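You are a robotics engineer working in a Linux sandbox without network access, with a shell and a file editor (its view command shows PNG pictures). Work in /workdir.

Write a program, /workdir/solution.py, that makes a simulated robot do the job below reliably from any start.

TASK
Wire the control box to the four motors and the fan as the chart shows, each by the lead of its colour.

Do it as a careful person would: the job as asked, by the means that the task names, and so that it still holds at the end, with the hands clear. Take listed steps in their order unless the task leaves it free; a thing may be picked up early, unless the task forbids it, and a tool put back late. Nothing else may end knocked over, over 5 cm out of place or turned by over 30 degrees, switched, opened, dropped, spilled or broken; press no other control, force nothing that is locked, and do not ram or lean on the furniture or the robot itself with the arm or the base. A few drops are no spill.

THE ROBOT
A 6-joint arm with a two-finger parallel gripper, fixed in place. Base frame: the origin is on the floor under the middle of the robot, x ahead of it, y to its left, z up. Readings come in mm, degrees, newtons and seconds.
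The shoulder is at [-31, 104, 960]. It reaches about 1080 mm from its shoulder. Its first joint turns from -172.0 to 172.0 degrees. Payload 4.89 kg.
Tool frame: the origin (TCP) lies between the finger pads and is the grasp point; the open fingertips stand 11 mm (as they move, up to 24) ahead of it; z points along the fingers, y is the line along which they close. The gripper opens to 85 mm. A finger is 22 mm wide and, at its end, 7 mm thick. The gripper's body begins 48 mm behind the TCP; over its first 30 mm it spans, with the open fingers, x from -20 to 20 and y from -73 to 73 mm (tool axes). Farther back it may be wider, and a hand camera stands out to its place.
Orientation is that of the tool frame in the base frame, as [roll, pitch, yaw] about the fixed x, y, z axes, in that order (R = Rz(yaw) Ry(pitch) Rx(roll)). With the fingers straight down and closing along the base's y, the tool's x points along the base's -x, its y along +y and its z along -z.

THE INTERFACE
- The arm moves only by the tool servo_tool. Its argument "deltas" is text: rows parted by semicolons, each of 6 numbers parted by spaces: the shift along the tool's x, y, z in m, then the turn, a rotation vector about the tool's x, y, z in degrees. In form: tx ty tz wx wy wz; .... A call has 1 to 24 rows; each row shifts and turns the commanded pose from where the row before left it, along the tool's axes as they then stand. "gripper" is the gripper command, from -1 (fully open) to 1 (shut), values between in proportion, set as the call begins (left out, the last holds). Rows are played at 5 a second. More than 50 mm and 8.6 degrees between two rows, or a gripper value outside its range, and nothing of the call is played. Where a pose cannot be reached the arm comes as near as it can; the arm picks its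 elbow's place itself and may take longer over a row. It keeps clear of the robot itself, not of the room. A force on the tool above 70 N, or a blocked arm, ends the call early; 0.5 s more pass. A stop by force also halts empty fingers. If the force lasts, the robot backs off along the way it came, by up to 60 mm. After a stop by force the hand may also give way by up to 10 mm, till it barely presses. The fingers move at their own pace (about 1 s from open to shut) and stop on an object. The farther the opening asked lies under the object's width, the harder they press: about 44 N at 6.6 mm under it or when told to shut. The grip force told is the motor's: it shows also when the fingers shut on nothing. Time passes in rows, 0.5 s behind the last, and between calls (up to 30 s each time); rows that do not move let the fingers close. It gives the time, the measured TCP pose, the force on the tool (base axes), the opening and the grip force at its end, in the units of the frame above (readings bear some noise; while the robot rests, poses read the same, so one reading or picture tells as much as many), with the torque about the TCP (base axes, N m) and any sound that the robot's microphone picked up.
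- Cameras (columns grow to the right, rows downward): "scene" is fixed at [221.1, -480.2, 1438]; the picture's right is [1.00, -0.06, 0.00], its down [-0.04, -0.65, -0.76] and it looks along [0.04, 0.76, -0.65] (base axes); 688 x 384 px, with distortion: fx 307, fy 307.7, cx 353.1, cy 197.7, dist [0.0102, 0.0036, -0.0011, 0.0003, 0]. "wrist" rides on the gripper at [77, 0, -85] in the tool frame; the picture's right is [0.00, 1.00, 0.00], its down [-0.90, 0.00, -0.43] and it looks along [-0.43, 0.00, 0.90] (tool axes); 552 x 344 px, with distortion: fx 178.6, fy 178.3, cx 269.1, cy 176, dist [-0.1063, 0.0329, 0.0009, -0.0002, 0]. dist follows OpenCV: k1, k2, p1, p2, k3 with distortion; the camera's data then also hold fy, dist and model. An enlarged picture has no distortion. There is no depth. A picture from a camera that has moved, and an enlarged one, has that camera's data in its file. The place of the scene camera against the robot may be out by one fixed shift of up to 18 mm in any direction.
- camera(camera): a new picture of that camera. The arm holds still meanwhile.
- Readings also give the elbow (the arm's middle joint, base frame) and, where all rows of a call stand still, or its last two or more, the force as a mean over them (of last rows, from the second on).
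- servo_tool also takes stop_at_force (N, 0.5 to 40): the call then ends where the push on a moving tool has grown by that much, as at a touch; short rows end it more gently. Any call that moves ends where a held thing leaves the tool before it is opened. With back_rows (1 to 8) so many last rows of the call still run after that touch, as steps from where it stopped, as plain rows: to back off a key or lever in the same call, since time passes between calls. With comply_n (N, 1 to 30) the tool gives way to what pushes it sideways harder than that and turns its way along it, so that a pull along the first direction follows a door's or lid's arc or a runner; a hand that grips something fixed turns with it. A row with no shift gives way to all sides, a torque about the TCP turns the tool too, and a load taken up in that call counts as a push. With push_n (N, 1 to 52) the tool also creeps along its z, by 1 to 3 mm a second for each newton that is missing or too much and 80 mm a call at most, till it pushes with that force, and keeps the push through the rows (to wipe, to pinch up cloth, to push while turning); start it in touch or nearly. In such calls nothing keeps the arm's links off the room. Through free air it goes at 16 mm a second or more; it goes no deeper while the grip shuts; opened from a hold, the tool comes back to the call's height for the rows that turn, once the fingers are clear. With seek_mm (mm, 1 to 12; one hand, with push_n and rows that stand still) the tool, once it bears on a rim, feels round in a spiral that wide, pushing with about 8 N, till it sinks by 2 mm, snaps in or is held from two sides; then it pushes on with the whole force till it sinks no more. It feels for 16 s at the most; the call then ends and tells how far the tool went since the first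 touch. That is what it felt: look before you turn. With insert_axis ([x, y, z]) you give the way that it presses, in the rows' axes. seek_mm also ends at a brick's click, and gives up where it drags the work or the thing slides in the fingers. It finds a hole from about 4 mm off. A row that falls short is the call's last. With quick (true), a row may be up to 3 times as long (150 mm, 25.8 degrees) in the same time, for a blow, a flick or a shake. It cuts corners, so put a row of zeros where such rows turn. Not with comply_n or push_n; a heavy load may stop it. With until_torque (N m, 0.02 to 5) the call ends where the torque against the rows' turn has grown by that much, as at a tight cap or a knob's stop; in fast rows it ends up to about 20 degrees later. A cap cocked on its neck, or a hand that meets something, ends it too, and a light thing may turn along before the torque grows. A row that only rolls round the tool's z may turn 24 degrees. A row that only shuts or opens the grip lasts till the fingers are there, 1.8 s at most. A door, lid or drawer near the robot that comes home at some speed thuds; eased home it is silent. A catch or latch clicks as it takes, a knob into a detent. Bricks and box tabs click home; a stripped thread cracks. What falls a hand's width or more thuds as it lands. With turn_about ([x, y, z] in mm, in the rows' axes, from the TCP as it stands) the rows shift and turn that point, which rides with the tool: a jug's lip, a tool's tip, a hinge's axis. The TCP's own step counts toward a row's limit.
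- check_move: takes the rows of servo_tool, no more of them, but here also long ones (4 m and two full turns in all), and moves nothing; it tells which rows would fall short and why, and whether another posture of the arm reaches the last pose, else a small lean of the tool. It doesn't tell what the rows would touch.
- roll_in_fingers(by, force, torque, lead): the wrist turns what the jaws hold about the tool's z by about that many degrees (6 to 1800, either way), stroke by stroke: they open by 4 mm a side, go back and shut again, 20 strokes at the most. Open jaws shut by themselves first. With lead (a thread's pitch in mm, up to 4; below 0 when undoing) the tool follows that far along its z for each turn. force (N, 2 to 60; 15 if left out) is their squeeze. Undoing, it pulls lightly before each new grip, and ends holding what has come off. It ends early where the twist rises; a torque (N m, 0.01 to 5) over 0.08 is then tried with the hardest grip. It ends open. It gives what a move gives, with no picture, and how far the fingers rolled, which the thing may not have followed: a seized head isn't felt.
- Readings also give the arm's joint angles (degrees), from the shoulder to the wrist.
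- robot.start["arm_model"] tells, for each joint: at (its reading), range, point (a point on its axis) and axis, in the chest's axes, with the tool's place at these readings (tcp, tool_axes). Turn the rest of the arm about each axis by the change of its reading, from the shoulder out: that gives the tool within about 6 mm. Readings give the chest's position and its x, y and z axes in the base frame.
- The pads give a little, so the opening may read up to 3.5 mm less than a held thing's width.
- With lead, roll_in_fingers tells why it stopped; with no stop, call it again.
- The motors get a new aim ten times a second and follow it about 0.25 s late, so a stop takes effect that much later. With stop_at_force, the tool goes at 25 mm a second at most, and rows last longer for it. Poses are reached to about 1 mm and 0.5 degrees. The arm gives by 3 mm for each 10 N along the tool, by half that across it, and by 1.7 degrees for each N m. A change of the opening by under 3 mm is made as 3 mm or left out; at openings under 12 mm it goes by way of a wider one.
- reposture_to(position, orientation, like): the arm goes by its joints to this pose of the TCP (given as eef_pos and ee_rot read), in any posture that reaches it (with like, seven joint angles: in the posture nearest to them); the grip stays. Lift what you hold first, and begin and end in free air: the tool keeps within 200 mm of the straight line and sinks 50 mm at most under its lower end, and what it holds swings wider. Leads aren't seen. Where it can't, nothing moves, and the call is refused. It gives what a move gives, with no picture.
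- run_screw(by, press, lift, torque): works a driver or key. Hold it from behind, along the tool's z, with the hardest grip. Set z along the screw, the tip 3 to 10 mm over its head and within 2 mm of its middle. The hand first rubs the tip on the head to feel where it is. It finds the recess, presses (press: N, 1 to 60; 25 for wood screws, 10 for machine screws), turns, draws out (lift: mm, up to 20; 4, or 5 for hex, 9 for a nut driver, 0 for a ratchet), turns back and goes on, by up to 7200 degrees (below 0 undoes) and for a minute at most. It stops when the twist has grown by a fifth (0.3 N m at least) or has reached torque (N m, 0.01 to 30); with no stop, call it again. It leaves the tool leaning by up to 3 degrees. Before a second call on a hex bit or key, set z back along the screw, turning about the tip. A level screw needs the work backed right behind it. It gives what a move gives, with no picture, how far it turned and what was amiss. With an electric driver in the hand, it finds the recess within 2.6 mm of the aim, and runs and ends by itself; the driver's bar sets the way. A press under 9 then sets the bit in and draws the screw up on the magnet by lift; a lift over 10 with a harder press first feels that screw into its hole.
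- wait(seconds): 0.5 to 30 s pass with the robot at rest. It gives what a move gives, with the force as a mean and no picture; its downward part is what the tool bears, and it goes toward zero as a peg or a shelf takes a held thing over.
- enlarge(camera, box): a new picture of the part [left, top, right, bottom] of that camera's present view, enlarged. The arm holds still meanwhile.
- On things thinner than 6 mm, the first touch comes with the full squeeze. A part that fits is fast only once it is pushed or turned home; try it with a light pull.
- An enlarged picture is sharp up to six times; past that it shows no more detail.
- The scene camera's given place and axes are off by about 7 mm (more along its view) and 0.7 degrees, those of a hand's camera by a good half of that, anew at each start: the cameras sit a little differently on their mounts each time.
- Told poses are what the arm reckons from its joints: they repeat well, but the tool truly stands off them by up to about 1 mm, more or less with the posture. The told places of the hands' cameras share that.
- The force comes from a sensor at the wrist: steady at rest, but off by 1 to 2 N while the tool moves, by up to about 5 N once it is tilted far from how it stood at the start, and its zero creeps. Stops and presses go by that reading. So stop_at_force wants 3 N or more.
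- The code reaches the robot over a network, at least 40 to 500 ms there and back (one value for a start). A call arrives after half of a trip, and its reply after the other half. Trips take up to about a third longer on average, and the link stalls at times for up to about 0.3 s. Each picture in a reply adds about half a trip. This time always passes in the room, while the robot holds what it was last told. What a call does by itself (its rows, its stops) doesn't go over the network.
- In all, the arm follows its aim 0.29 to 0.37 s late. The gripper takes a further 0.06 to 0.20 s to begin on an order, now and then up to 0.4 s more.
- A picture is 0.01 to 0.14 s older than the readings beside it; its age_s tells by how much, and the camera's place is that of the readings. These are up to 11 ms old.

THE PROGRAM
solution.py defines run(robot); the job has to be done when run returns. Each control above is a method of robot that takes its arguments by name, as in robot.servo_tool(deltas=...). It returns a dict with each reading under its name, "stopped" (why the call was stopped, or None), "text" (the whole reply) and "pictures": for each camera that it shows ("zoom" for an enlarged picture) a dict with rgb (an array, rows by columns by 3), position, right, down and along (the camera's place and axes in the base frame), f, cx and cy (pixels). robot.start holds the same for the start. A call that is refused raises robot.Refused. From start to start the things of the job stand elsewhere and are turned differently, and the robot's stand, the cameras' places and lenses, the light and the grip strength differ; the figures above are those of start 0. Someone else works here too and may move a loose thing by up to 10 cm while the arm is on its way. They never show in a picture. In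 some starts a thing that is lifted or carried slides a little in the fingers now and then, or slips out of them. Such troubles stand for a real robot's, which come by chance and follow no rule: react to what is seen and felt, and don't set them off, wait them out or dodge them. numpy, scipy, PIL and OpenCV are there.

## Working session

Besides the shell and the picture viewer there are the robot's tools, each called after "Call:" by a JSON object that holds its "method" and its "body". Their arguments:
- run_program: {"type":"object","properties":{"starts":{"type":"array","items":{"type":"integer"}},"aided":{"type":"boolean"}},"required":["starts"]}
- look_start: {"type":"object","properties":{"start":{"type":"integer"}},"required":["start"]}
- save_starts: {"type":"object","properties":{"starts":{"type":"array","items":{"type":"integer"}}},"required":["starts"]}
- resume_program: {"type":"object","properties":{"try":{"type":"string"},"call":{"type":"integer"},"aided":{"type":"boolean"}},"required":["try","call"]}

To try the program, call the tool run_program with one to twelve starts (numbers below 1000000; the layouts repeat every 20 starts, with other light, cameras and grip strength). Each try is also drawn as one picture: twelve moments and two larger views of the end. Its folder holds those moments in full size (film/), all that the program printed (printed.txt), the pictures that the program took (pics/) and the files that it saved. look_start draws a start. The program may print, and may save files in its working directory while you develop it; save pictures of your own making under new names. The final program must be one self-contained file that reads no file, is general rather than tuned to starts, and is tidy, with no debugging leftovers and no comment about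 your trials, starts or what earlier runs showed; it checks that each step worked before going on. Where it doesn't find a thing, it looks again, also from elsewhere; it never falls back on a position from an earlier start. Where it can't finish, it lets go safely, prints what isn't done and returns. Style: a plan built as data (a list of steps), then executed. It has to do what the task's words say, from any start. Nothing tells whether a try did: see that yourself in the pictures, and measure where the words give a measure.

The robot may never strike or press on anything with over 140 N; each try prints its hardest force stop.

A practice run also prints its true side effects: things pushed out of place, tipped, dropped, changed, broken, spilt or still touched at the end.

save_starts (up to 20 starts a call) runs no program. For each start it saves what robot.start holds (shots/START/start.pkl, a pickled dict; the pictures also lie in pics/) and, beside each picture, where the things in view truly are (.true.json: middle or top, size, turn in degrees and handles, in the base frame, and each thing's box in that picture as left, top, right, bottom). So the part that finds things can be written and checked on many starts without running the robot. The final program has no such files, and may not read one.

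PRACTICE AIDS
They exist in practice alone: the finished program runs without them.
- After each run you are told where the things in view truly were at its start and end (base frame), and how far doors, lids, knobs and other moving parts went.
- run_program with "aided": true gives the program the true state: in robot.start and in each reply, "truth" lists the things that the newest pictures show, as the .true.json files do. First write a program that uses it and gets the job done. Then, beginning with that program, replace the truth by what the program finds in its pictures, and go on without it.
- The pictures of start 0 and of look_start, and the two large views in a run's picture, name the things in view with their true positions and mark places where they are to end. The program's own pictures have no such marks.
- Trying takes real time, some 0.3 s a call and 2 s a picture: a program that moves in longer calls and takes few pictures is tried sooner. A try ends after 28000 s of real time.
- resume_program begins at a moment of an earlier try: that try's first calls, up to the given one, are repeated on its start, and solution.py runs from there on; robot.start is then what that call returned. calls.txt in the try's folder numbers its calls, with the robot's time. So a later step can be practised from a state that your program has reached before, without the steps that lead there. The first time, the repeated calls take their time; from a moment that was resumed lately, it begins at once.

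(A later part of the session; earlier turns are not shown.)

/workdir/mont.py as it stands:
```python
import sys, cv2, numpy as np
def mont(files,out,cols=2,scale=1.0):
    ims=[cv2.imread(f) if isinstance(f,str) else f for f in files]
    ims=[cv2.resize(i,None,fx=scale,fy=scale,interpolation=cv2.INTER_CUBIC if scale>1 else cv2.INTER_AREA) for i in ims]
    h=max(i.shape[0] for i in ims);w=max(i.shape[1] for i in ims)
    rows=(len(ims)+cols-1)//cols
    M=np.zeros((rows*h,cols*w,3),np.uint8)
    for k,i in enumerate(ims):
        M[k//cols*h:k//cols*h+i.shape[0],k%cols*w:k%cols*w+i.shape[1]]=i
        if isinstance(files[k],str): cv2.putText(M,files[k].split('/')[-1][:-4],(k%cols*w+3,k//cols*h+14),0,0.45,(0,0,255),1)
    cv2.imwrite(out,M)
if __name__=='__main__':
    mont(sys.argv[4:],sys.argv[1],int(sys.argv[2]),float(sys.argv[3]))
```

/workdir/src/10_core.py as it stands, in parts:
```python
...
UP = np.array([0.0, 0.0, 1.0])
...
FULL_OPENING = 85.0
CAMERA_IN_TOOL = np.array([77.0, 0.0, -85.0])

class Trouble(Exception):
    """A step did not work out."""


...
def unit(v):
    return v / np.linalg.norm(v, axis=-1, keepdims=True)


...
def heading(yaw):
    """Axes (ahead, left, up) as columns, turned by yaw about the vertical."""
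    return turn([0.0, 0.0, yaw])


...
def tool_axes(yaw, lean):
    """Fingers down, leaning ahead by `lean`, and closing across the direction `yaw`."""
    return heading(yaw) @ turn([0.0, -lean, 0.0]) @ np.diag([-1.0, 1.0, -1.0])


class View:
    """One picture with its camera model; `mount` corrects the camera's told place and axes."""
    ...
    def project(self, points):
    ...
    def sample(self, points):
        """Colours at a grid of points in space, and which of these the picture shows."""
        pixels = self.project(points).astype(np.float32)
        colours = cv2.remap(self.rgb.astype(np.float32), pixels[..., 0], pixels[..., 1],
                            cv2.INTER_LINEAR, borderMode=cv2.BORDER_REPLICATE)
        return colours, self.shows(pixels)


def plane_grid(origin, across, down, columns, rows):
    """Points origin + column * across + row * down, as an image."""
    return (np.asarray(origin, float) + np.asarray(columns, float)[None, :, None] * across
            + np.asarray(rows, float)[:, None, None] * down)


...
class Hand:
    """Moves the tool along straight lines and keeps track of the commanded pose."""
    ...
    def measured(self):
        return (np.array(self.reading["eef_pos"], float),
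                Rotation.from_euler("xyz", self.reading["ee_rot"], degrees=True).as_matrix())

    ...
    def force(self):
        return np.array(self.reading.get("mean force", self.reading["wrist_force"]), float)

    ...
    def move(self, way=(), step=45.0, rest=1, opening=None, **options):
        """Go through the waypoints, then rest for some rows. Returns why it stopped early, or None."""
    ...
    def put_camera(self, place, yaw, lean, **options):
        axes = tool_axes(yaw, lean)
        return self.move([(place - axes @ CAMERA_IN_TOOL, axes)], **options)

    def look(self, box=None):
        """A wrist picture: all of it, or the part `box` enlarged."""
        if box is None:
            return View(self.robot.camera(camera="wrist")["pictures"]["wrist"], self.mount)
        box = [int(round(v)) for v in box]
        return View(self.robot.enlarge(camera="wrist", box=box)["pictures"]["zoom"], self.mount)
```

View /workdir/pics/a.png

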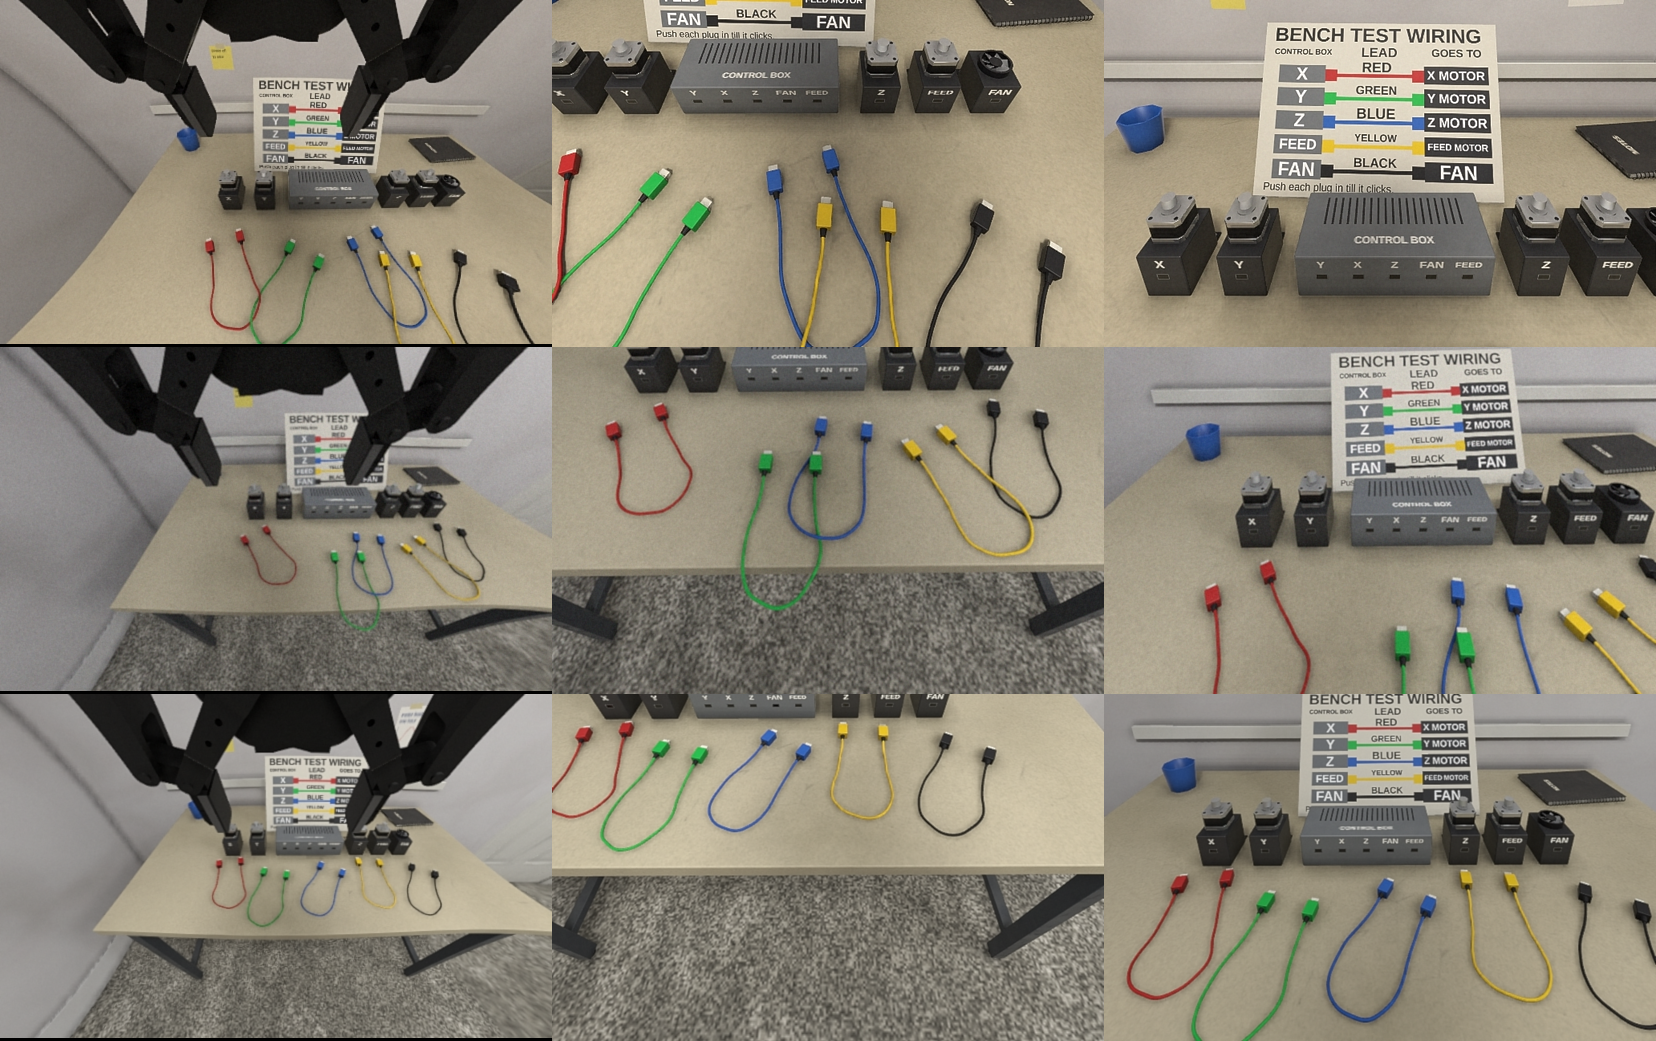

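```bash
cd /workdir; cat > src/20_row.py <<'E'


# ---------------------------------------------------------------- the bench and the row of devices

def vividness(rgb):
    """How far each pixel is from grey: 0 for grey, towards 1 for a pure colour."""
    return np.ptp(rgb, axis=-1) / (rgb.max(axis=-1) + 20.0)


def bench_height(left, right):
    """The level at which the coloured leads of two pictures fall onto each other."""
    def agreement(z):
        grid = plane_grid([0, 0, z], np.array([0, 1.0, 0]), np.array([1.0, 0, 0]),
                          np.arange(-600, 600, 4), np.arange(300, 1100, 4))
        (a, seen_a), (b, seen_b) = left.sample(grid), right.sample(grid)
        a, b = (np.clip(vividness(v) - 0.3, 0, None)[..., None] * (v - v.mean(-1, keepdims=True))
                for v in (a, b))
        both = seen_a & seen_b
        return (a * b)[both].sum() / np.sqrt((a * a)[both].sum() * (b * b)[both].sum() + 1e-9)

    levels = np.arange(500.0, 900.0, 4.0)
    scores = [agreement(z) for z in levels]
    if max(scores) < 0.25:
        return None
    return levels[int(np.argmax(scores))] - 4.0


def find_row(views, bench):
    """The line where the dark fronts of the devices meet the bench: (its middle, yaw, half length)."""
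    step, best = 2.0, None
    ahead, along = np.arange(400, 1150, step), np.arange(-700, 700, step)
    for yaw in np.arange(-20.0, 20.1, 1.0):
        axes = heading(yaw)
        grid = plane_grid([0, 0, bench], axes[:, 1], axes[:, 0], along, ahead)
        edges = []
        for view in views:
            colours, seen = view.sample(grid)
            light = colours.max(-1)
            before = np.roll(ndimage.uniform_filter1d(light, 3, axis=0), 3, axis=0)
            behind = np.roll(ndimage.maximum_filter1d(light, 9, axis=0), -5, axis=0)
            edges.append(np.clip(3 * (0.85 - behind / (before + 5.0)), 0, 1) * seen)
        edge = ndimage.grey_opening(np.min(edges, axis=0), size=(1, 13))
        score = ndimage.uniform_filter1d(edge, int(760 / step), axis=1, mode="constant")
        i, j = np.unravel_index(np.argmax(score), score.shape)
        if best is None or score[i, j] > best[0]:
            on = (edge[i - 1:i + 2].max(0) > 0.3) & (np.abs(along - along[j]) < 480)
            best = (score[i, j], yaw, ahead[i], along[on])
    score, yaw, x, span = best
    if score < 0.2:
        return None
    return heading(yaw) @ [x, (span.min() + span.max()) / 2, bench], yaw, np.ptp(span) / 2
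E
cat > dev.py <<'E'
import glob,json,cv2,numpy as np,os,pickle
def lib():
    g={}
    exec(compile(''.join(open(f).read() for f in sorted(glob.glob('/workdir/src/*.py'))),'lib','exec'),g)
    return g
def pic(f):
    p=json.load(open(f[:-3]+'json')); p['rgb']=cv2.imread(f)[:,:,::-1].copy(); return p
def pics(d): return [pic(f) for f in sorted(glob.glob(d+'/pics/*.png'))]
E
python3 - <<'E'
from dev import *
globals().update(lib())
import time
for d in sorted(glob.glob('runs/008*')):
    P=pics(d)[2:]; a,b=View(P[0]),View(P[2]); t=time.time()
    z=bench_height(a,b); print(d,z,time.time()-t,find_row([a,b],z),time.time()-t)
E
```

```text
runs/008_start11 744.0 3.1229443550109863 (array([704., -53., 744.]), np.float64(0.0), np.float64(343.0)) 6.043100833892822
runs/008_start17 744.0 2.3447978496551514 (array([ 854., -107.,  744.]), np.float64(0.0), np.float64(341.0)) 5.068161249160767
runs/008_start9 736.0 2.838824510574341 (array([916., -12., 736.]), np.float64(0.0), np.float64(342.0)) 5.813565492630005
```

```bash
cd /workdir; cat >> src/20_row.py <<'E'


def rim_sides():
    """Filters for the four sides of a socket's light rim, at FACE_SCALE pixels to the mm."""
    y, z = np.meshgrid(np.arange(-40, 41) / FACE_SCALE, np.arange(-24, 25) / FACE_SCALE)
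    half_y, half_z = RIM[0] / 2, RIM[1] / 2
    sides = [np.exp(-0.5 * ((y - s * half_y) / 0.35) ** 2) * (np.abs(z) < half_z - 0.5) for s in (1, -1)]
    sides += [np.exp(-0.5 * ((z - s * half_z) / 0.35) ** 2) * (np.abs(y) < half_y - 0.5) for s in (1, -1)]
    return [(side / side.sum()).astype(np.float32) for side in sides]


def peak_offset(before, at, after):
    """Where the parabola through three neighbouring values peaks, from the middle one."""
    return 0.5 * (before - after) / np.minimum(before - 2 * at + after, -1e-9)


def find_rims(view, middle, yaw, reach):
    """Points where sockets show on the upright plane through `middle`."""
    left = heading(yaw)[:, 1]
    columns = np.arange(-reach, reach, 1 / FACE_SCALE)
    rows = np.arange(-16, 16, 1 / FACE_SCALE)
    colours, seen = view.sample(plane_grid(middle, left, UP, columns, rows))
    grey = cv2.GaussianBlur(colours.min(-1), (0, 0), 0.8)
    lines = cv2.morphologyEx(grey, cv2.MORPH_TOPHAT, np.ones((9, 9), np.uint8)) * seen
    sides = np.array([cv2.filter2D(lines, -1, side, borderType=cv2.BORDER_CONSTANT) for side in rim_sides()])
    around = ndimage.uniform_filter(lines, (25, 45))
    score = np.prod(np.maximum(sides, 1e-3), axis=0) ** 0.25
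    peaks = (score == ndimage.maximum_filter(score, (61, 81))) & (sides.min(0) > np.maximum(5.0, 1.3 * around))
    found = []
    for i, j in zip(*np.nonzero(peaks[8:-8, 40:-40])):
        i, j = i + 8, j + 40
        if seen[max(i - 22, 0):i + 23, j - 36:j + 37].all():
            across = columns[j] + peak_offset(*score[i, j - 1:j + 2]) / FACE_SCALE
            up = rows[i] + peak_offset(*score[i - 1:i + 2, j]) / FACE_SCALE
            found.append(middle + across * left + up * UP)
    return found
E
python3 - <<'E'
s=open('/workdir/src/10_core.py').read()
s=s.replace('''

class Trouble''','''
# The devices.
SOCKET_HEIGHT = 36.0        # of a socket's middle over the bench
RIM = (13.8, 7.8)           # width and height of the light line round a socket
FACE_SCALE = 4.0            # pixels to the mm in straightened pictures of the fronts


class Trouble''')
open('/workdir/src/10_core.py','w').write(s)
E
cat src/*.py > solution.py; cat >> solution.py <<'E'

def run(robot):
    import pickle
    h=Hand(robot)
    V=[]
    for y in (120,-120):
        h.put_camera(np.array([430.,y,1180]),0,20,opening=85)
        V.append(h.look())
    z=bench_height(*V); mid,yaw,half=find_row(V,z)
    print(z,mid,yaw,half)
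    out=[]
    S=mid+SOCKET_HEIGHT*UP
    st=[(o,0,35,170,125) for o in (-300,-200,-100,0,100,200,300)]+[(50,-30,35,170,125),(50,0,5,120,155),(50,30,35,170,125),(50,0,55,200,95)]
    for o,dy,lean,back,up in st:
        aim=S+heading(yaw)[:,1]*o
        h.put_camera(aim+heading(yaw+dy)@[-back,0,up],yaw+dy,lean,rest=2)
        c=View(dict(h.lens)); 
        R=h.axes; cam=h.position+R@CAMERA_IN_TOOL
        d=R.T@(aim-cam); ax=np.array([[0,1,0],[-.9,0,-.43],[-.43,0,.9]]); d=ax@d
        u,v=269+178*d[0]/d[2],176+178*d[1]/d[2]
        out.append(h.look([u-110,v-69,u+110,v+69]).picture)
    h.put_camera(S+[-250,0,330],0,45,rest=2)
    out.append(h.look([159,70,379,207]).picture)
    pickle.dump((mid,yaw,half,out),open('out.pkl','wb'))
E
```

```text
(no output)
```

Call:
{"method": "run_program", "body": {"starts": [0,9,17], "aided": true}}

```text
start 0: the program ran to its end; ended at 42 s after 28 calls; force stops 0; side effects: none; picture: runs/009_start0/film.png
truly, at the start (base frame, mm): red lead middle [534.0, 335.0, 743.0]; red plug middle [631.0, 396.0, 748.0], turned -78.0 degrees; red plug middle [650.0, 322.0, 748.0], turned -76.0 degrees; green lead middle [494.0, 224.0, 743.0]; green plug middle [605.0, 257.0, 748.0], turned -90.0 degrees; green plug middle [601.0, 184.0, 748.0], turned -95.0 degrees; blue lead middle [547.0, 38.0, 743.0]; blue plug middle [647.0, 97.0, 748.0], turned -79.0 degrees; blue plug middle [662.0, 23.0, 748.0], turned -79.0 degrees; yellow lead middle [457.0, -132.0, 743.0]; yellow plug middle [554.0, -69.0, 748.0], turned -77.0 degrees; yellow plug middle [572.0, -143.0, 748.0], turned -77.0 degrees; black lead middle [552.0, -217.0, 743.0]; black plug middle [655.0, -163.0, 748.0], turned -81.0 degrees; black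 plug middle [666.0, -238.0, 748.0], turned -81.0 degrees
truly, at the end (base frame, mm): red lead middle [534.0, 335.0, 743.0]; red plug middle [631.0, 396.0, 748.0], turned -78.0 degrees; red plug middle [650.0, 322.0, 748.0], turned -76.0 degrees; green lead middle [494.0, 224.0, 743.0]; green plug middle [605.0, 257.0, 748.0], turned -90.0 degrees; green plug middle [601.0, 184.0, 748.0], turned -95.0 degrees; blue lead middle [547.0, 38.0, 743.0]; blue plug middle [647.0, 97.0, 748.0], turned -79.0 degrees; blue plug middle [662.0, 23.0, 748.0], turned -79.0 degrees; yellow lead middle [457.0, -132.0, 743.0]; yellow plug middle [554.0, -69.0, 748.0], turned -77.0 degrees; yellow plug middle [572.0, -143.0, 748.0], turned -77.0 degrees; black lead middle [552.0, -217.0, 743.0]; black plug middle [655.0, -163.0, 748.0], turned -81.0 degrees; black plug middle [666.0, -238.0, 748.0], turned -81.0 degrees
744.0 [702.  44. 744.] 0.0 342.0

start 9: the program ran to its end; ended at 38 s after 28 calls; force stops 0; side effects: none; picture: runs/009_start9/film.png
truly, at the start (base frame, mm): red lead middle [758.0, 292.0, 743.0]; red plug middle [860.0, 348.0, 748.0], turned -80.0 degrees; red plug middle [873.0, 273.0, 748.0], turned -80.0 degrees; green lead middle [707.0, 173.0, 743.0]; green plug middle [822.0, 188.0, 748.0], turned -102.0 degrees; green plug middle [806.0, 114.0, 748.0], turned -102.0 degrees; blue lead middle [734.0, 14.0, 743.0]; blue plug middle [849.0, -4.0, 748.0], turned -118.0 degrees; blue plug middle [813.0, -71.0, 748.0], turned -118.0 degrees; yellow lead middle [754.0, -173.0, 743.0]; yellow plug middle [866.0, -144.0, 748.0], turned -95.0 degrees; yellow plug middle [860.0, -219.0, 748.0], turned -95.0 degrees; black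 lead middle [724.0, -315.0, 743.0]; black plug middle [838.0, -333.0, 748.0], turned -118.0 degrees; black plug middle [802.0, -400.0, 748.0], turned -118.0 degrees
truly, at the end (base frame, mm): red lead middle [758.0, 292.0, 743.0]; red plug middle [860.0, 348.0, 748.0], turned -80.0 degrees; red plug middle [873.0, 273.0, 748.0], turned -80.0 degrees; green lead middle [707.0, 173.0, 743.0]; green plug middle [822.0, 188.0, 748.0], turned -102.0 degrees; green plug middle [806.0, 114.0, 748.0], turned -102.0 degrees; blue lead middle [734.0, 14.0, 743.0]; blue plug middle [849.0, -4.0, 748.0], turned -118.0 degrees; blue plug middle [813.0, -71.0, 748.0], turned -118.0 degrees; yellow lead middle [754.0, -173.0, 743.0]; yellow plug middle [866.0, -144.0, 748.0], turned -95.0 degrees; yellow plug middle [860.0, -219.0, 748.0], turned -95.0 degrees; black lead middle [724.0, -315.0, 743.0]; black plug middle [838.0, -333.0, 748.0], turned -118.0 degrees; black plug middle [802.0, -400.0, 748.0], turned -118.0 degrees
736.0 [916. -11. 736.] 0.0 341.0

start 17: the program ran to its end; ended at 39 s after 28 calls; force stops 0; side effects: none; picture: runs/009_start17/film.png
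truly, at the start (base frame, mm): red lead middle [693.0, 147.0, 743.0]; red plug middle [766.0, 237.0, 748.0], turned -58.0 degrees; red plug middle [806.0, 172.0, 748.0], turned -58.0 degrees; green lead middle [591.0, -59.0, 743.0]; green plug middle [701.0, -25.0, 748.0], turned -92.0 degrees; green plug middle [699.0, -101.0, 748.0], turned -92.0 degrees; blue lead middle [659.0, -122.0, 744.0]; blue plug middle [770.0, -108.0, 748.0], turned -99.0 degrees; blue plug middle [758.0, -183.0, 748.0], turned -99.0 degrees; yellow lead middle [638.0, -330.0, 744.0]; yellow plug middle [722.0, -252.0, 748.0], turned -64.0 degrees; yellow plug middle [751.0, -313.0, 748.0], turned -63.0 degrees; black lead middle [690.0, -413.0, 743.0]; black plug middle [807.0, -411.0, 748.0], turned -104.0 degrees; black plug middle [781.0, -482.0, 748.0], turned -109.0 degrees
truly, at the end (base frame, mm): red lead middle [693.0, 147.0, 743.0]; red plug middle [766.0, 237.0, 748.0], turned -58.0 degrees; red plug middle [806.0, 172.0, 748.0], turned -58.0 degrees; green lead middle [591.0, -59.0, 743.0]; green plug middle [701.0, -25.0, 748.0], turned -92.0 degrees; green plug middle [699.0, -101.0, 748.0], turned -92.0 degrees; blue lead middle [659.0, -122.0, 744.0]; blue plug middle [770.0, -108.0, 748.0], turned -99.0 degrees; blue plug middle [758.0, -183.0, 748.0], turned -99.0 degrees; yellow lead middle [638.0, -330.0, 744.0]; yellow plug middle [722.0, -252.0, 748.0], turned -64.0 degrees; yellow plug middle [751.0, -313.0, 748.0], turned -63.0 degrees; black lead middle [690.0, -413.0, 743.0]; black plug middle [807.0, -411.0, 748.0], turned -104.0 degrees; black plug middle [781.0, -482.0, 748.0], turned -109.0 degrees
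744.0 [ 854. -106.  744.] 0.0 340.0
```

```bash
cd /workdir; cat > t_ba.py <<'E'
from dev import *
globals().update(lib())
np.set_printoptions(precision=2,suppress=True,linewidth=160)
from mont import mont
for d in sorted(glob.glob('runs/009*')):
    mid,yaw,half,out=pickle.load(open(d+'/out.pkl','rb'))
    S=mid+SOCKET_HEIGHT*UP
    V=[View(p) for p in out[:-1]]
    obs=[]
    for k,v in enumerate(V):
        f=find_rims(v,S,yaw,half+30)
        print(k,[round(p[1]) for p in f],end=' ')
        obs+=[(k,p,v.project(p)) for p in f]
    ys=np.array([o[1][1] for o in obs]); order=np.argsort(ys); lab=np.zeros(len(ys),int); lab[order]=np.r_[0,np.cumsum(np.diff(ys[order])>14)]
    n=lab.max()+1; P0=np.array([np.mean([o[1] for o,l in zip(obs,lab) if l==i],0) for i in range(n)])
    def res(x):
        W=[View(p,x[:6]) for p in out[:-1]]; P=x[6:].reshape(-1,3)
        return np.r_[np.concatenate([(W[k].project(P[l])-uv) for (k,_,uv),l in zip(obs,lab)]),x[:3]/10,x[3:6]/1]
    s=least_squares(res,np.r_[np.zeros(6),P0.ravel()],loss='soft_l1')
    print('\n',d,'mount',s.x[:6],'rms px',np.std(s.fun[:-6]),'max',np.abs(s.fun).max()); P=s.x[6:].reshape(-1,3); print(P.T)
    print('sd',np.sqrt(np.diag(np.linalg.inv(s.jac.T@s.jac)))[:6]*np.std(s.fun[:-6]))
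    pickle.dump((s.x[:6],P),open(d+'/cal.pkl','wb'))
E
python3 t_ba.py
```

```text
0 [-272, -189] 1 [-186, -103, -269] 2 [32, -184, -101] 3 [121] 4 [261, 37, 80, 123] 5 [263, 356, 125] 6 [358, 265] 7 [-93] 8 [] 9 [253, -11] 10 [78, 121, -7, 36] 
 runs/009_start0 mount [ 3.06  4.15  1.11  0.22  0.16 -0.01] rms px 0.1511946411522264 max 0.47406356783289993
[[ 709.74  709.96  709.72  709.32  709.45  710.    709.51  709.5   709.11]
 [-269.65 -184.63  -99.5    -7.49   36.56   80.39  124.64  265.62  360.59]
 [ 776.22  775.89  776.03  776.2   776.07  775.7   776.    775.94  776.33]]
sd [0.34 0.36 0.17 0.06 0.05 0.01]
0 [-338, -420] 1 [-252, -334, -417] 2 [-117, -160, -249, -331] 3 [14, -28, -114] 4 [111, -26, -68, -111] 5 [206, 114, 20, -22] 6 [209, 118] 7 [-66, -24, 19, -109, -239] 8 [-69] 9 [105, 11, -31, -73, -116, -158] 10 [15, -27, -70, -113, -155] 
 runs/009_start17 mount [ 0.    1.27 -0.85  0.41 -0.05 -0.29] rms px 0.18602254771230572 max 0.5024315646177797
[[ 860.43  860.65  860.39  860.01  860.23  860.34  860.26  860.26  860.61  860.64]
 [-419.94 -334.89 -249.84 -157.76 -113.78  -69.83  -25.81   18.17  115.18  210.29]
 [ 776.96  776.71  776.8   777.09  777.03  777.    777.06  777.07  776.79  776.81]]
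sd [0.2  0.22 0.12 0.05 0.04 0.02]
0 [-241, -324] 1 [-156, -239, -321] 2 [-64, -21, -153] 3 [110, -18, 25, 68, -61] 4 [207, 70, 113, -15, 27] 5 [302, 210, 73, 116] 6 [213, 305] 7 [21, 109, -158, -23, 65] 8 [26] 9 [207, -13, 29, 72, 114, -55] 10 [68, 111, -59, -17, 26] 
 runs/009_start9 mount [  4.76  -0.65 -12.98   0.07  -0.06  -0.1 ] rms px 0.19348228709269813 max 1.2981917392047693
[[ 909.28  909.35  909.43  909.45  909.32  909.18  909.12  909.12  909.17  909.4 ]
 [-319.35 -234.3  -149.36  -57.35  -13.32   30.71   74.68  118.64  215.64  310.7 ]
 [ 776.72  776.69  776.66  776.47  776.57  776.67  776.74  776.72  776.7   776.58]]
sd [0.2  0.23 0.12 0.05 0.04 0.02]
```

```bash
cd /workdir; python3 - <<'E'
from dev import *
globals().update(lib())
from mont import mont
ims=[]
for d in ['runs/009_start0','runs/009_start17','runs/009_start9']:
    mid,yaw,half,out=pickle.load(open(d+'/out.pkl','rb')); m,P=pickle.load(open(d+'/cal.pkl','rb'))
    for k,i in ((3,-5),(8,-5),(0,1),(7,-5)):
        v=View(out[k],m)
        c,s=v.sample(plane_grid(P[i],np.array([0,-1.,0]),-UP,np.arange(-25,25,1/8),np.arange(-30,8,1/8)))
        ims.append(c[:,:,::-1].astype(np.uint8))
        if k==3:
            g=c.min(-1); pr=g[225:255].mean(0); pz=g[:,170:230].mean(1)
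            print((np.argmax(pr[200:280])+200-np.argmax(pr[120:200])-120)/8,(np.argmax(pz[240:])+240-np.argmax(pz[190:240])-190)/8)
mont(ims,'pics/a.png',4)
E
```

```text
14.375 9.0
14.125 8.875
14.125 8.75
```

View /workdir/pics/a.png

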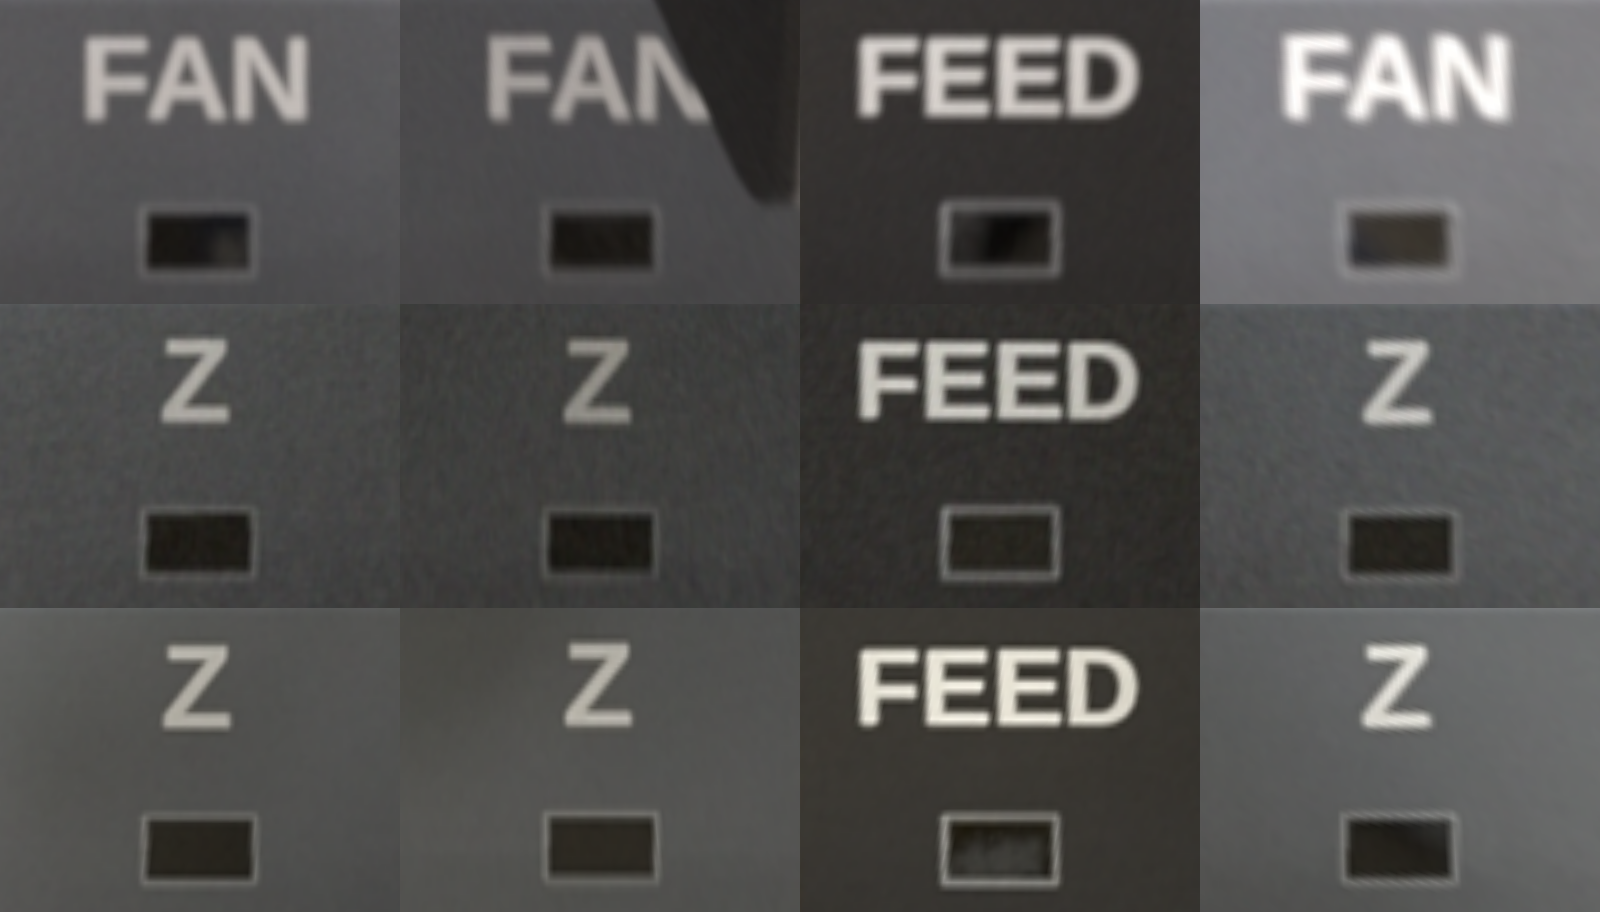

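```bash
cd /workdir; python3 - <<'E'
s=open('src/20_row.py').read()
s=s[:s.index('def rim_sides')]
s+='''def rim_sides():
    """Filters for the four sides of a socket: a light line, darker within than without."""
    y, z = np.meshgrid(np.arange(-40, 41) / FACE_SCALE, np.arange(-28, 29) / FACE_SCALE)
    sides = []
    for outward, lengthwise, half, span in ((y, z, RIM[0] / 2, RIM[1] / 2), (z, y, RIM[1] / 2, RIM[0] / 2)):
        for sign in (1, -1):
            line, within, without = (np.exp(-0.5 * ((sign * outward - half - off) / 0.35) ** 2)
                                     * (np.abs(lengthwise) < span - 1.2) for off in (0.0, -1.2, 1.2))
            side = line / line.sum() - 0.6 * within / within.sum() - 0.4 * without / without.sum()
            sides.append(side.astype(np.float32))
    return sides


def peak_offset(before, at, after):
    """Where the parabola through three neighbouring values peaks, from the middle one."""
    return 0.5 * (before - after) / np.minimum(before - 2 * at + after, -1e-9)


def find_rims(view, middle, yaw, reach):
    """Points where empty sockets show on the upright plane through `middle`."""
    left = heading(yaw)[:, 1]
    columns = np.arange(-reach, reach, 1 / FACE_SCALE)
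    rows = np.arange(-20, 20, 1 / FACE_SCALE)
    colours, seen = view.sample(plane_grid(middle, left, UP, columns, rows))
    light = np.log(colours.mean(-1) + 20.0)
    sides = np.array([cv2.filter2D(light, -1, side) for side in rim_sides()])
    score = np.prod(np.maximum(sides, 1e-3), axis=0) ** 0.25
    peaks = (score == ndimage.maximum_filter(score, (121, 101))) & (sides.min(0) > 0.04) & (score > 0.08)
    found = []
    for i, j in zip(*np.nonzero(peaks[24:-24, 40:-40])):
        i, j = i + 24, j + 40
        if seen[i - 24:i + 25, j - 36:j + 37].all():
            across = columns[j] + peak_offset(*score[i, j - 1:j + 2]) / FACE_SCALE
            up = rows[i] + peak_offset(*score[i - 1:i + 2, j]) / FACE_SCALE
            found.append(middle + across * left + up * UP)
    return found


def adjust(pictures, mount, middle, yaw, reach):
    """Fit the sockets' places and the camera's mount to where the pictures show the sockets."""
    left = heading(yaw)[:, 1]
    sightings = []
    for index, picture in enumerate(pictures):
        view = View(picture, mount)
        sightings += [(point, index, view.project(point)) for point in find_rims(view, middle, yaw, reach)]
    sightings.sort(key=lambda s: s[0] @ left)
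    gaps = np.nonzero(np.diff([s[0] @ left for s in sightings]) > 14.0)[0] + 1
    groups = [[sightings[k] for k in part] for part in np.split(np.arange(len(sightings)), gaps)]
    groups = [g for g in groups if len({index for _, index, _ in g}) >= 2]
    if len(groups) < 4:
        raise Trouble("too few sockets in sight")

    def misses(x):
        views = [View(picture, x[:6]) for picture in pictures]
        places = x[6:].reshape(-1, 3)
        pixels = [views[index].project(place) - pixel for place, g in zip(places, groups) for _, index, pixel in g]
        return np.r_[np.ravel(pixels), x[:3] / 20.0, x[3:6]]

    guess = np.r_[mount, np.ravel([np.median([s[0] for s in g], axis=0) for g in groups])]
    fit = least_squares(misses, least_squares(misses, guess, loss="soft_l1").x, loss="cauchy", f_scale=0.7)
    return fit.x[:6], fit.x[6:].reshape(-1, 3)


def line_of(places):
    """Middle and facing of the line through the sockets."""
    slope = np.polyfit(places[:, 1], places[:, 0], 1)[0]
    middle = places.mean(0)
    yaw = -float(np.degrees(np.arctan(slope)))
    left = heading(yaw)[:, 1]
    along = (places - middle) @ left
    return middle + left * (along.min() + along.max()) / 2, yaw


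# ---------------------------------------------------------------- reading

def word_shape(ink):
    """The first word in a patch of ink (0 to 1), at a standard size, and the log of its aspect."""
    rows = np.nonzero((ink > 0.5).any(1))[0]
    columns = np.nonzero((ink > 0.5).any(0))[0]
    if len(rows) < 4 or len(columns) < 3:
        return None
    height = rows[-1] - rows[0] + 1
    spaces = np.nonzero(np.diff(columns) > 0.36 * height)[0]
    last = columns[spaces[0]] if len(spaces) else columns[-1]
    shape = cv2.resize(ink[rows[0]:rows[-1] + 1, columns[0]:last + 1].astype(np.float32), (48, 24),
                       interpolation=cv2.INTER_AREA)
    shape = cv2.GaussianBlur(shape, (0, 0), 1.2)
    return unit((shape - shape.mean()).ravel()), np.log((last - columns[0] + 1) / height)


def likeness(ink):
    """How much the first word in a patch of ink looks like each of NAMES."""
    seen = word_shape(ink)
    if seen is None:
        return np.zeros(len(NAMES))
    scores = []
    for name in NAMES:
        canvas = np.zeros((140, 460), np.uint8)
        cv2.putText(canvas, name, (20, 115), cv2.FONT_HERSHEY_SIMPLEX, 4.0, 255, 17)
        shape, aspect = word_shape(canvas / 255.0)
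        scores.append(seen[0] @ shape - max(abs(seen[1] - aspect) - 0.25, 0.0))
    return np.array(scores)


def light_ink(grey):
    """Light lettering on a darker ground, as values from 0 to 1."""
    ground, top = np.percentile(grey, 35), np.percentile(grey, 99)
    return np.clip((grey - ground) / max(top - ground, 25.0), 0, 1)


def label_likeness(views, socket, yaw):
    """How much the label over a socket looks like each of NAMES, in the pictures that show it best."""
    grid = plane_grid(socket, -heading(yaw)[:, 1], -UP, np.arange(-20, 20, 0.25), np.arange(-27.5, -12.5, 0.25))
    scores = [likeness(light_ink(colours.mean(-1)))
              for colours, seen in (view.sample(grid) for view in views) if seen.all()]
    return np.mean(sorted(scores, key=np.max)[-2:], axis=0) if scores else np.zeros(len(NAMES))


def name_each(scores):
    """Give each of five labels its own name."""
    scores = np.array(scores)
    rows, columns = linear_sum_assignment(-scores)
    if scores[rows, columns].min() < 0.35:
        raise Trouble("a label can't be read")
    return [NAMES[c] for c in columns]
'''
open('src/20_row.py','w').write(s)
s=open('src/10_core.py').read()
s=s.replace("RIM = (13.8, 7.8) ","RIM = (14.0, 8.6) ").replace("# The devices.\n",'# The devices.\nNAMES = ("X", "Y", "Z", "FEED", "FAN")\n')
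open('src/10_core.py','w').write(s)
E
cat > t_ba.py <<'E'
from dev import *
globals().update(lib())
np.set_printoptions(precision=2,suppress=True,linewidth=160)
for d in sorted(glob.glob('runs/009*')):
    mid,yaw,half,out=pickle.load(open(d+'/out.pkl','rb'))
    S=mid+SOCKET_HEIGHT*UP; m=np.zeros(6)
    for it in range(2):
        print([len(find_rims(View(p,m),S,yaw,half+30)) for p in out[:-1]])
        m,P=adjust(out[:-1],m,S,yaw,half+30); S,yaw=line_of(P); print(m,S,yaw,len(P))
    print(P.T)
    sc=np.array([label_likeness([View(p,m) for p in out[:-1]],p,yaw) for p in P]); print([(NAMES[s.argmax()],np.sort(s)[-2:]) for s in sc])
    pickle.dump((m,P),open(d+'/cal.pkl','wb'))
E
python3 t_ba.py
python3 - <<'E'
from dev import *
globals().update(lib())
from mont import mont
m,P=pickle.load(open('runs/009_start0/cal.pkl','rb'))
ims=[]
for f,c,yaw in [('002_start0/pics/011_zoom.png',(605,257),0),('002_start0/pics/006_zoom.png',(572,-143),13),('002_start0/pics/008_zoom.png',(647,97),11)]:
  for z in (756,751.5):
    v=View(pic('runs/'+f),m); H=heading(yaw)
    im,s=v.sample(plane_grid([*c,z],-H[:,1],-H[:,0],np.arange(-15,15,1/8),np.arange(-30,40,1/8)))
    im=im[:,:,::-1].astype(np.uint8).copy()
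    for a in range(-30,31,5): cv2.line(im,(0,240-8*a),(25 if a%10==0 else 12,240-8*a),(0,0,255),1)
    for a in range(-15,16,5): cv2.line(im,(120+8*a,0),(120+8*a,15),(0,0,255),1)
    ims.append(im)
mont(ims,'pics/a.png',6)
E
```

```text
[2, 3, 4, 5, 5, 4, 2, 6, 5, 6, 5]
[ 3.14  4.67  1.25  0.2   0.19 -0.02] [709.82  45.43 776.4 ] 0.03984510322665241 10
[2, 3, 4, 5, 5, 4, 2, 6, 5, 6, 5]
[ 3.15  4.68  1.26  0.2   0.19 -0.02] [709.84  45.43 776.4 ] 0.0405510765587105 10
[[ 710.01  710.24  709.91  709.64  709.72  709.76  709.85  709.86  709.84  709.52]
 [-269.69 -184.68  -99.58   -7.43   36.54   80.53  124.56  168.61  265.55  360.55]
 [ 776.58  776.24  776.45  776.48  776.4   776.37  776.31  776.3   776.26  776.6 ]]
[('FAN', array([0.07, 0.89])), ('FEED', array([-0.18,  0.92])), ('Z', array([0.39, 0.95])), ('FEED', array([-0.2 ,  0.91])), ('FAN', array([0.06, 0.9 ])), ('Z', array([0.38, 0.97])), ('X', array([0.42, 0.97])), ('Y', array([0.44, 0.95])), ('Y', array([0.45, 0.95])), ('X', array([0.41, 0.95]))]
[2, 3, 4, 5, 5, 4, 2, 6, 5, 6, 5]
[ 0.04  0.87 -0.66  0.42 -0.03 -0.27] [ 860.39 -104.88  776.5 ] -0.014172146592220873 10
[2, 3, 4, 5, 5, 4, 2, 6, 5, 6, 5]
[ 0.04  0.87 -0.65  0.42 -0.02 -0.27] [ 860.4  -104.88  776.5 ] -0.016091443717134335 10
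[[ 860.36  860.63  860.34  860.25  860.24  860.22  860.29  860.37  860.62  860.69]
 [-419.99 -334.97 -249.92 -157.79 -113.84  -69.86  -25.91   18.06  115.1   210.24]
 [ 776.61  776.3   776.42  776.58  776.61  776.69  776.61  776.55  776.33  776.32]]
[('FAN', array([0.1, 0.9])), ('FEED', array([-0.21,  0.94])), ('Z', array([0.37, 0.97])), ('FEED', array([-0.21,  0.93])), ('FAN', array([0.08, 0.9 ])), ('Z', array([0.37, 0.98])), ('X', array([0.41, 0.96])), ('Y', array([0.44, 0.95])), ('Y', array([0.45, 0.96])), ('X', array([0.43, 0.95]))]
[2, 3, 3, 5, 5, 4, 2, 6, 5, 6, 5]
[  4.95  -0.69 -12.88   0.06  -0.02  -0.09] [909.33  -4.29 776.57] -0.0003437589618965257 10
[2, 3, 3, 5, 5, 4, 2, 6, 5, 6, 5]
[  4.95  -0.69 -12.89   0.07  -0.02  -0.09] [909.33  -4.29 776.57] -0.0016673369280820463 10
[[ 909.29  909.46  909.36  909.41  909.35  909.23  909.19  909.2   909.29  909.57]
 [-319.32 -234.28 -149.34  -57.34  -13.32   30.75   74.69  118.65  215.65  310.74]
 [ 776.67  776.54  776.69  776.46  776.51  776.59  776.65  776.62  776.57  776.38]]
[('FAN', array([0.12, 0.88])), ('FEED', array([-0.21,  0.94])), ('Z', array([0.36, 0.98])), ('FEED', array([-0.22,  0.93])), ('FAN', array([0.1 , 0.89])), ('Z', array([0.36, 0.98])), ('X', array([0.41, 0.95])), ('Y', array([0.45, 0.96])), ('Y', array([0.45, 0.96])), ('X', array([0.43, 0.95]))]
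```

View /workdir/pics/a.png

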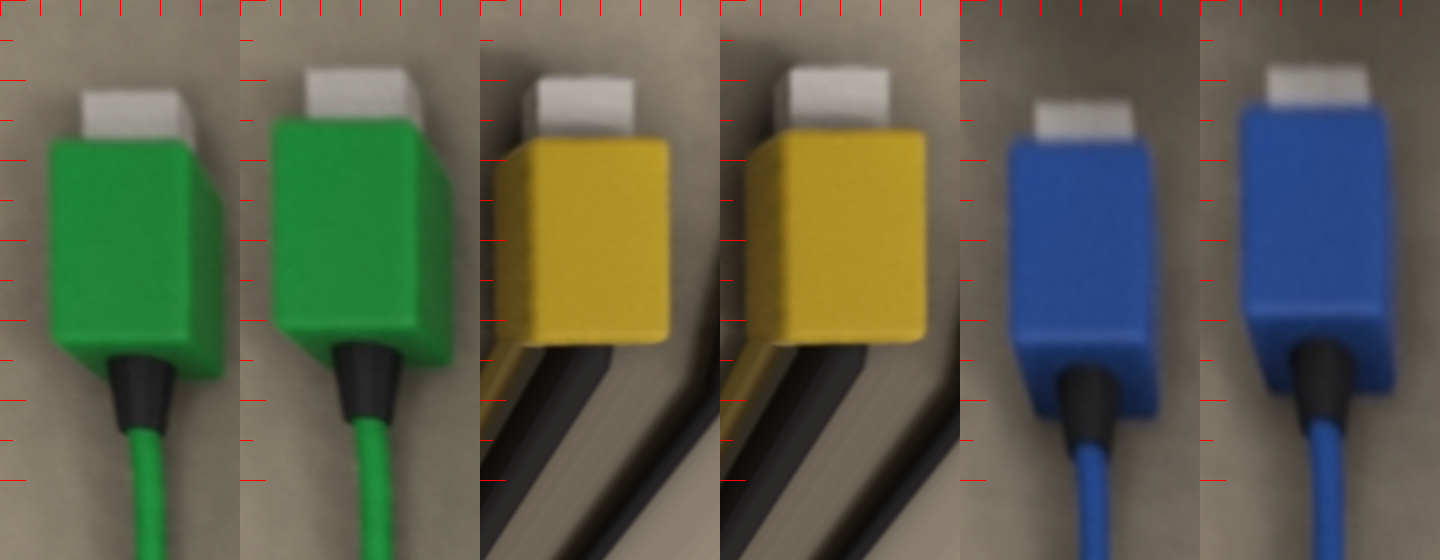

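```bash
cd /workdir; cat >> src/20_row.py <<'E'


@dataclass
class Rig:
    """The row of devices: sockets are keyed ("box" or "load", name)."""
    middle: np.ndarray
    yaw: float
    sockets: dict

    @property
    def axes(self):
        return heading(self.yaw)

    @property
    def bench(self):
        return self.middle[2] - SOCKET_HEIGHT

    def local(self, points):
        """(ahead of the fronts, to the left of the row's middle, over the bench)."""
        return (np.asarray(points) - self.middle) @ self.axes + SOCKET_HEIGHT * UP

    def world(self, ahead, left, height):
        return self.middle + self.axes @ [ahead, left, height - SOCKET_HEIGHT]


def locate_row(hand):
    """Find the row roughly, from high up; if it doesn't show, look from elsewhere."""
    for x, y, z in ((430, 0, 1180), (350, 0, 1250), (480, 200, 1150), (480, -200, 1150)):
        views = []
        for side in (120, -120):
            hand.put_camera(np.array([x, y + side, z], float), 0.0, 20.0, opening=FULL_OPENING)
            views.append(hand.look())
        bench = bench_height(*views)
        row = None if bench is None else find_row(views, bench)
        if row is not None:
            yield row


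def survey_row(hand, foot, yaw, half):
    """Look at the sockets from many sides: this gives their places, their names and the camera's mount."""
    middle, pictures = foot + SOCKET_HEIGHT * UP, []
    stations = [(along, 0, 35, 170, 125) for along in np.linspace(45 - half, half - 45, 7)]
    stations += [(50, -30, 35, 170, 125), (50, 0, 5, 120, 155), (50, 30, 35, 170, 125), (50, 0, 55, 200, 95)]
    for along, swing, lean, back, up in stations:
        aim = middle + heading(yaw)[:, 1] * along
        hand.put_camera(aim + heading(yaw + swing) @ [-back, 0, up], yaw + swing, lean, rest=2)
        pictures.append(hand.look_at(aim, 220).picture)
    mount = np.zeros(6)
    for _ in range(2):
        mount, places = adjust(pictures, mount, middle, yaw, half + 30)
        middle, yaw = line_of(places)
    if len(places) != 2 * len(NAMES):
        raise Trouble(f"{len(places)} sockets in sight")
    along = (places - middle) @ heading(yaw)[:, 1]
    count = len(NAMES)
    first = int(np.argmin(along[count - 1:] - along[:1 - count]))
    on_box = np.isin(np.arange(len(places)), np.arange(first, first + count))
    views = [View(picture, mount) for picture in pictures]
    sockets = {}
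    for side, group in (("box", places[on_box]), ("load", places[~on_box])):
        names = name_each([label_likeness(views, place, yaw) for place in group])
        sockets.update({(side, name): place for name, place in zip(names, group)})
    hand.mount = mount
    return Rig(middle, yaw, sockets)
E
cat >> src/10_core.py <<'E'

    def wide_view(self):
        """The wrist camera's model at the present pose, without taking a picture."""
        start = self.robot.start
        start_axes = Rotation.from_euler("xyz", start["ee_rot"], degrees=True).as_matrix()
        position, axes = self.measured()
        moved = axes @ start_axes.T
        picture = {key: moved @ self.lens[key] for key in ("right", "down", "along")}
        picture["position"] = position + moved @ (np.array(self.lens["position"]) - start["eef_pos"])
        return View({**self.lens, **picture}, self.mount)

    def look_at(self, point, span):
        """An enlarged picture round a point, `span` pixels of the whole picture wide."""
        height, width = self.lens["rgb"].shape[:2]
        half = np.array([span, span * height / width]) / 2
        middle = np.clip(self.wide_view().project(point), half, np.array([width, height]) - half)
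        return self.look(np.r_[middle - half, middle + half])
E
cat > exp1.py <<'E'

class Spy:
    def __init__(s,robot): s._r=robot; s.start=robot.start; s.Refused=robot.Refused; s.truth=None
    def __getattr__(s,k):
        f=getattr(s._r,k)
        def g(**kw):
            r=f(**kw)
            if r.get('pictures') and 'truth' in r: s.truth=r['truth']
            return r
        return g
def plugs(robot,col):
    T=robot.truth; T=T['things'] if isinstance(T,dict) else T
    return [t for t in T if t['name']==col+' plug']
def run(robot):
    np.set_printoptions(precision=1,suppress=True)
    robot=Spy(robot); h=Hand(robot)
    rig=survey_row(h,*next(locate_row(h)))
    print(h.mount,rig.middle)
    L=10
    for col,name in [('green','Y'),('red','X'),('blue','Z'),('yellow','FEED'),('black','FAN')]:
        todo=sorted([rig.sockets['box',name],rig.sockets['load',name]],key=lambda p:p[1])
        for n in range(2):
            ym=rig.local(np.mean([rig.sockets['box',name],rig.sockets['load',name]],0))[1]
            h.put_camera(rig.world(-270,ym,330),0,10,opening=85)
            h.look([110,0,428,198])
            P=[t for t in plugs(robot,col) if not(rig.local(t['centre'])[0]>-15 and abs(t['centre'][2]-776)<2)]
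            if len(P)<2-n:
                h.look(); P=[t for t in plugs(robot,col) if not(rig.local(t['centre'])[0]>-15 and abs(t['centre'][2]-776)<2)]
            P.sort(key=lambda t:t['centre'][1])
            if n==0:
                k=int(np.argmin([np.linalg.norm(P[1-k]['centre']-todo[k]) for k in (0,1)])); t=P[k]; S=todo.pop(k)
            else: t=P[0]; S=todo[0]
            c=np.array(t['centre']); yaw=t['yaw']+90
            print(col,n,c,yaw,t['tilt'],t['foot_top_z'])
            H=heading(yaw); R=tool_axes(yaw,L)
            off=np.array([5.5,0,-21.])
            tcp=c-H@off
            h.move([(tcp+[0,0,60],R)],opening=34,rest=2)
            h.look_at(c,160)
            h.move([(tcp,R)],step=15,rest=1); f0=h.force
            h.move(rest=3,opening=0); print('  grip',h.width,f0,h.force)
            h.look_at(c,92)
            R2=tool_axes(rig.yaw,L); A=rig.axes
            home=S-A@(off+[13,0,0])-[0,0,0.4]
            pre=home-A[:,0]*13
            up=tcp+[0,0,45]; up[0]=min(up[0],pre[0]-25)
            h.move([(up,R),(pre+[-25,0,17],R2),(pre+[-8,0,0],R2),(pre,R2)],step=22,rest=2)
            h.look_at(pre+off,92); print('  pre',h.force,h.width,[(np.array(t['centre'])-pre-off,t['yaw'],t['tilt']) for t in plugs(robot,col) if np.linalg.norm(t['centre']-pre)<40])
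            log=[]
            for d in (-4,1,4,7,10,13):
                h.move([(home+A[:,0]*d,R2)],step=3,rest=2)
                log.append(f'{(h.measured()[0]-home)} {h.force[0]:.0f} {h.heard}')
                if h.heard or h.force[0]<-45: break
            print('  ',log)
            h.move([(home,R2)],rest=2); f=h.force
            h.move(rest=2,opening=30)
            h.move([(home+[-4,0,50],R2)],step=25)
    h.put_camera(rig.world(-270,0,400),0,10,opening=85)
    h.look([110,0,428,198])
E
cat src/*.py exp1.py > solution.py
```

```text
(no output)
```

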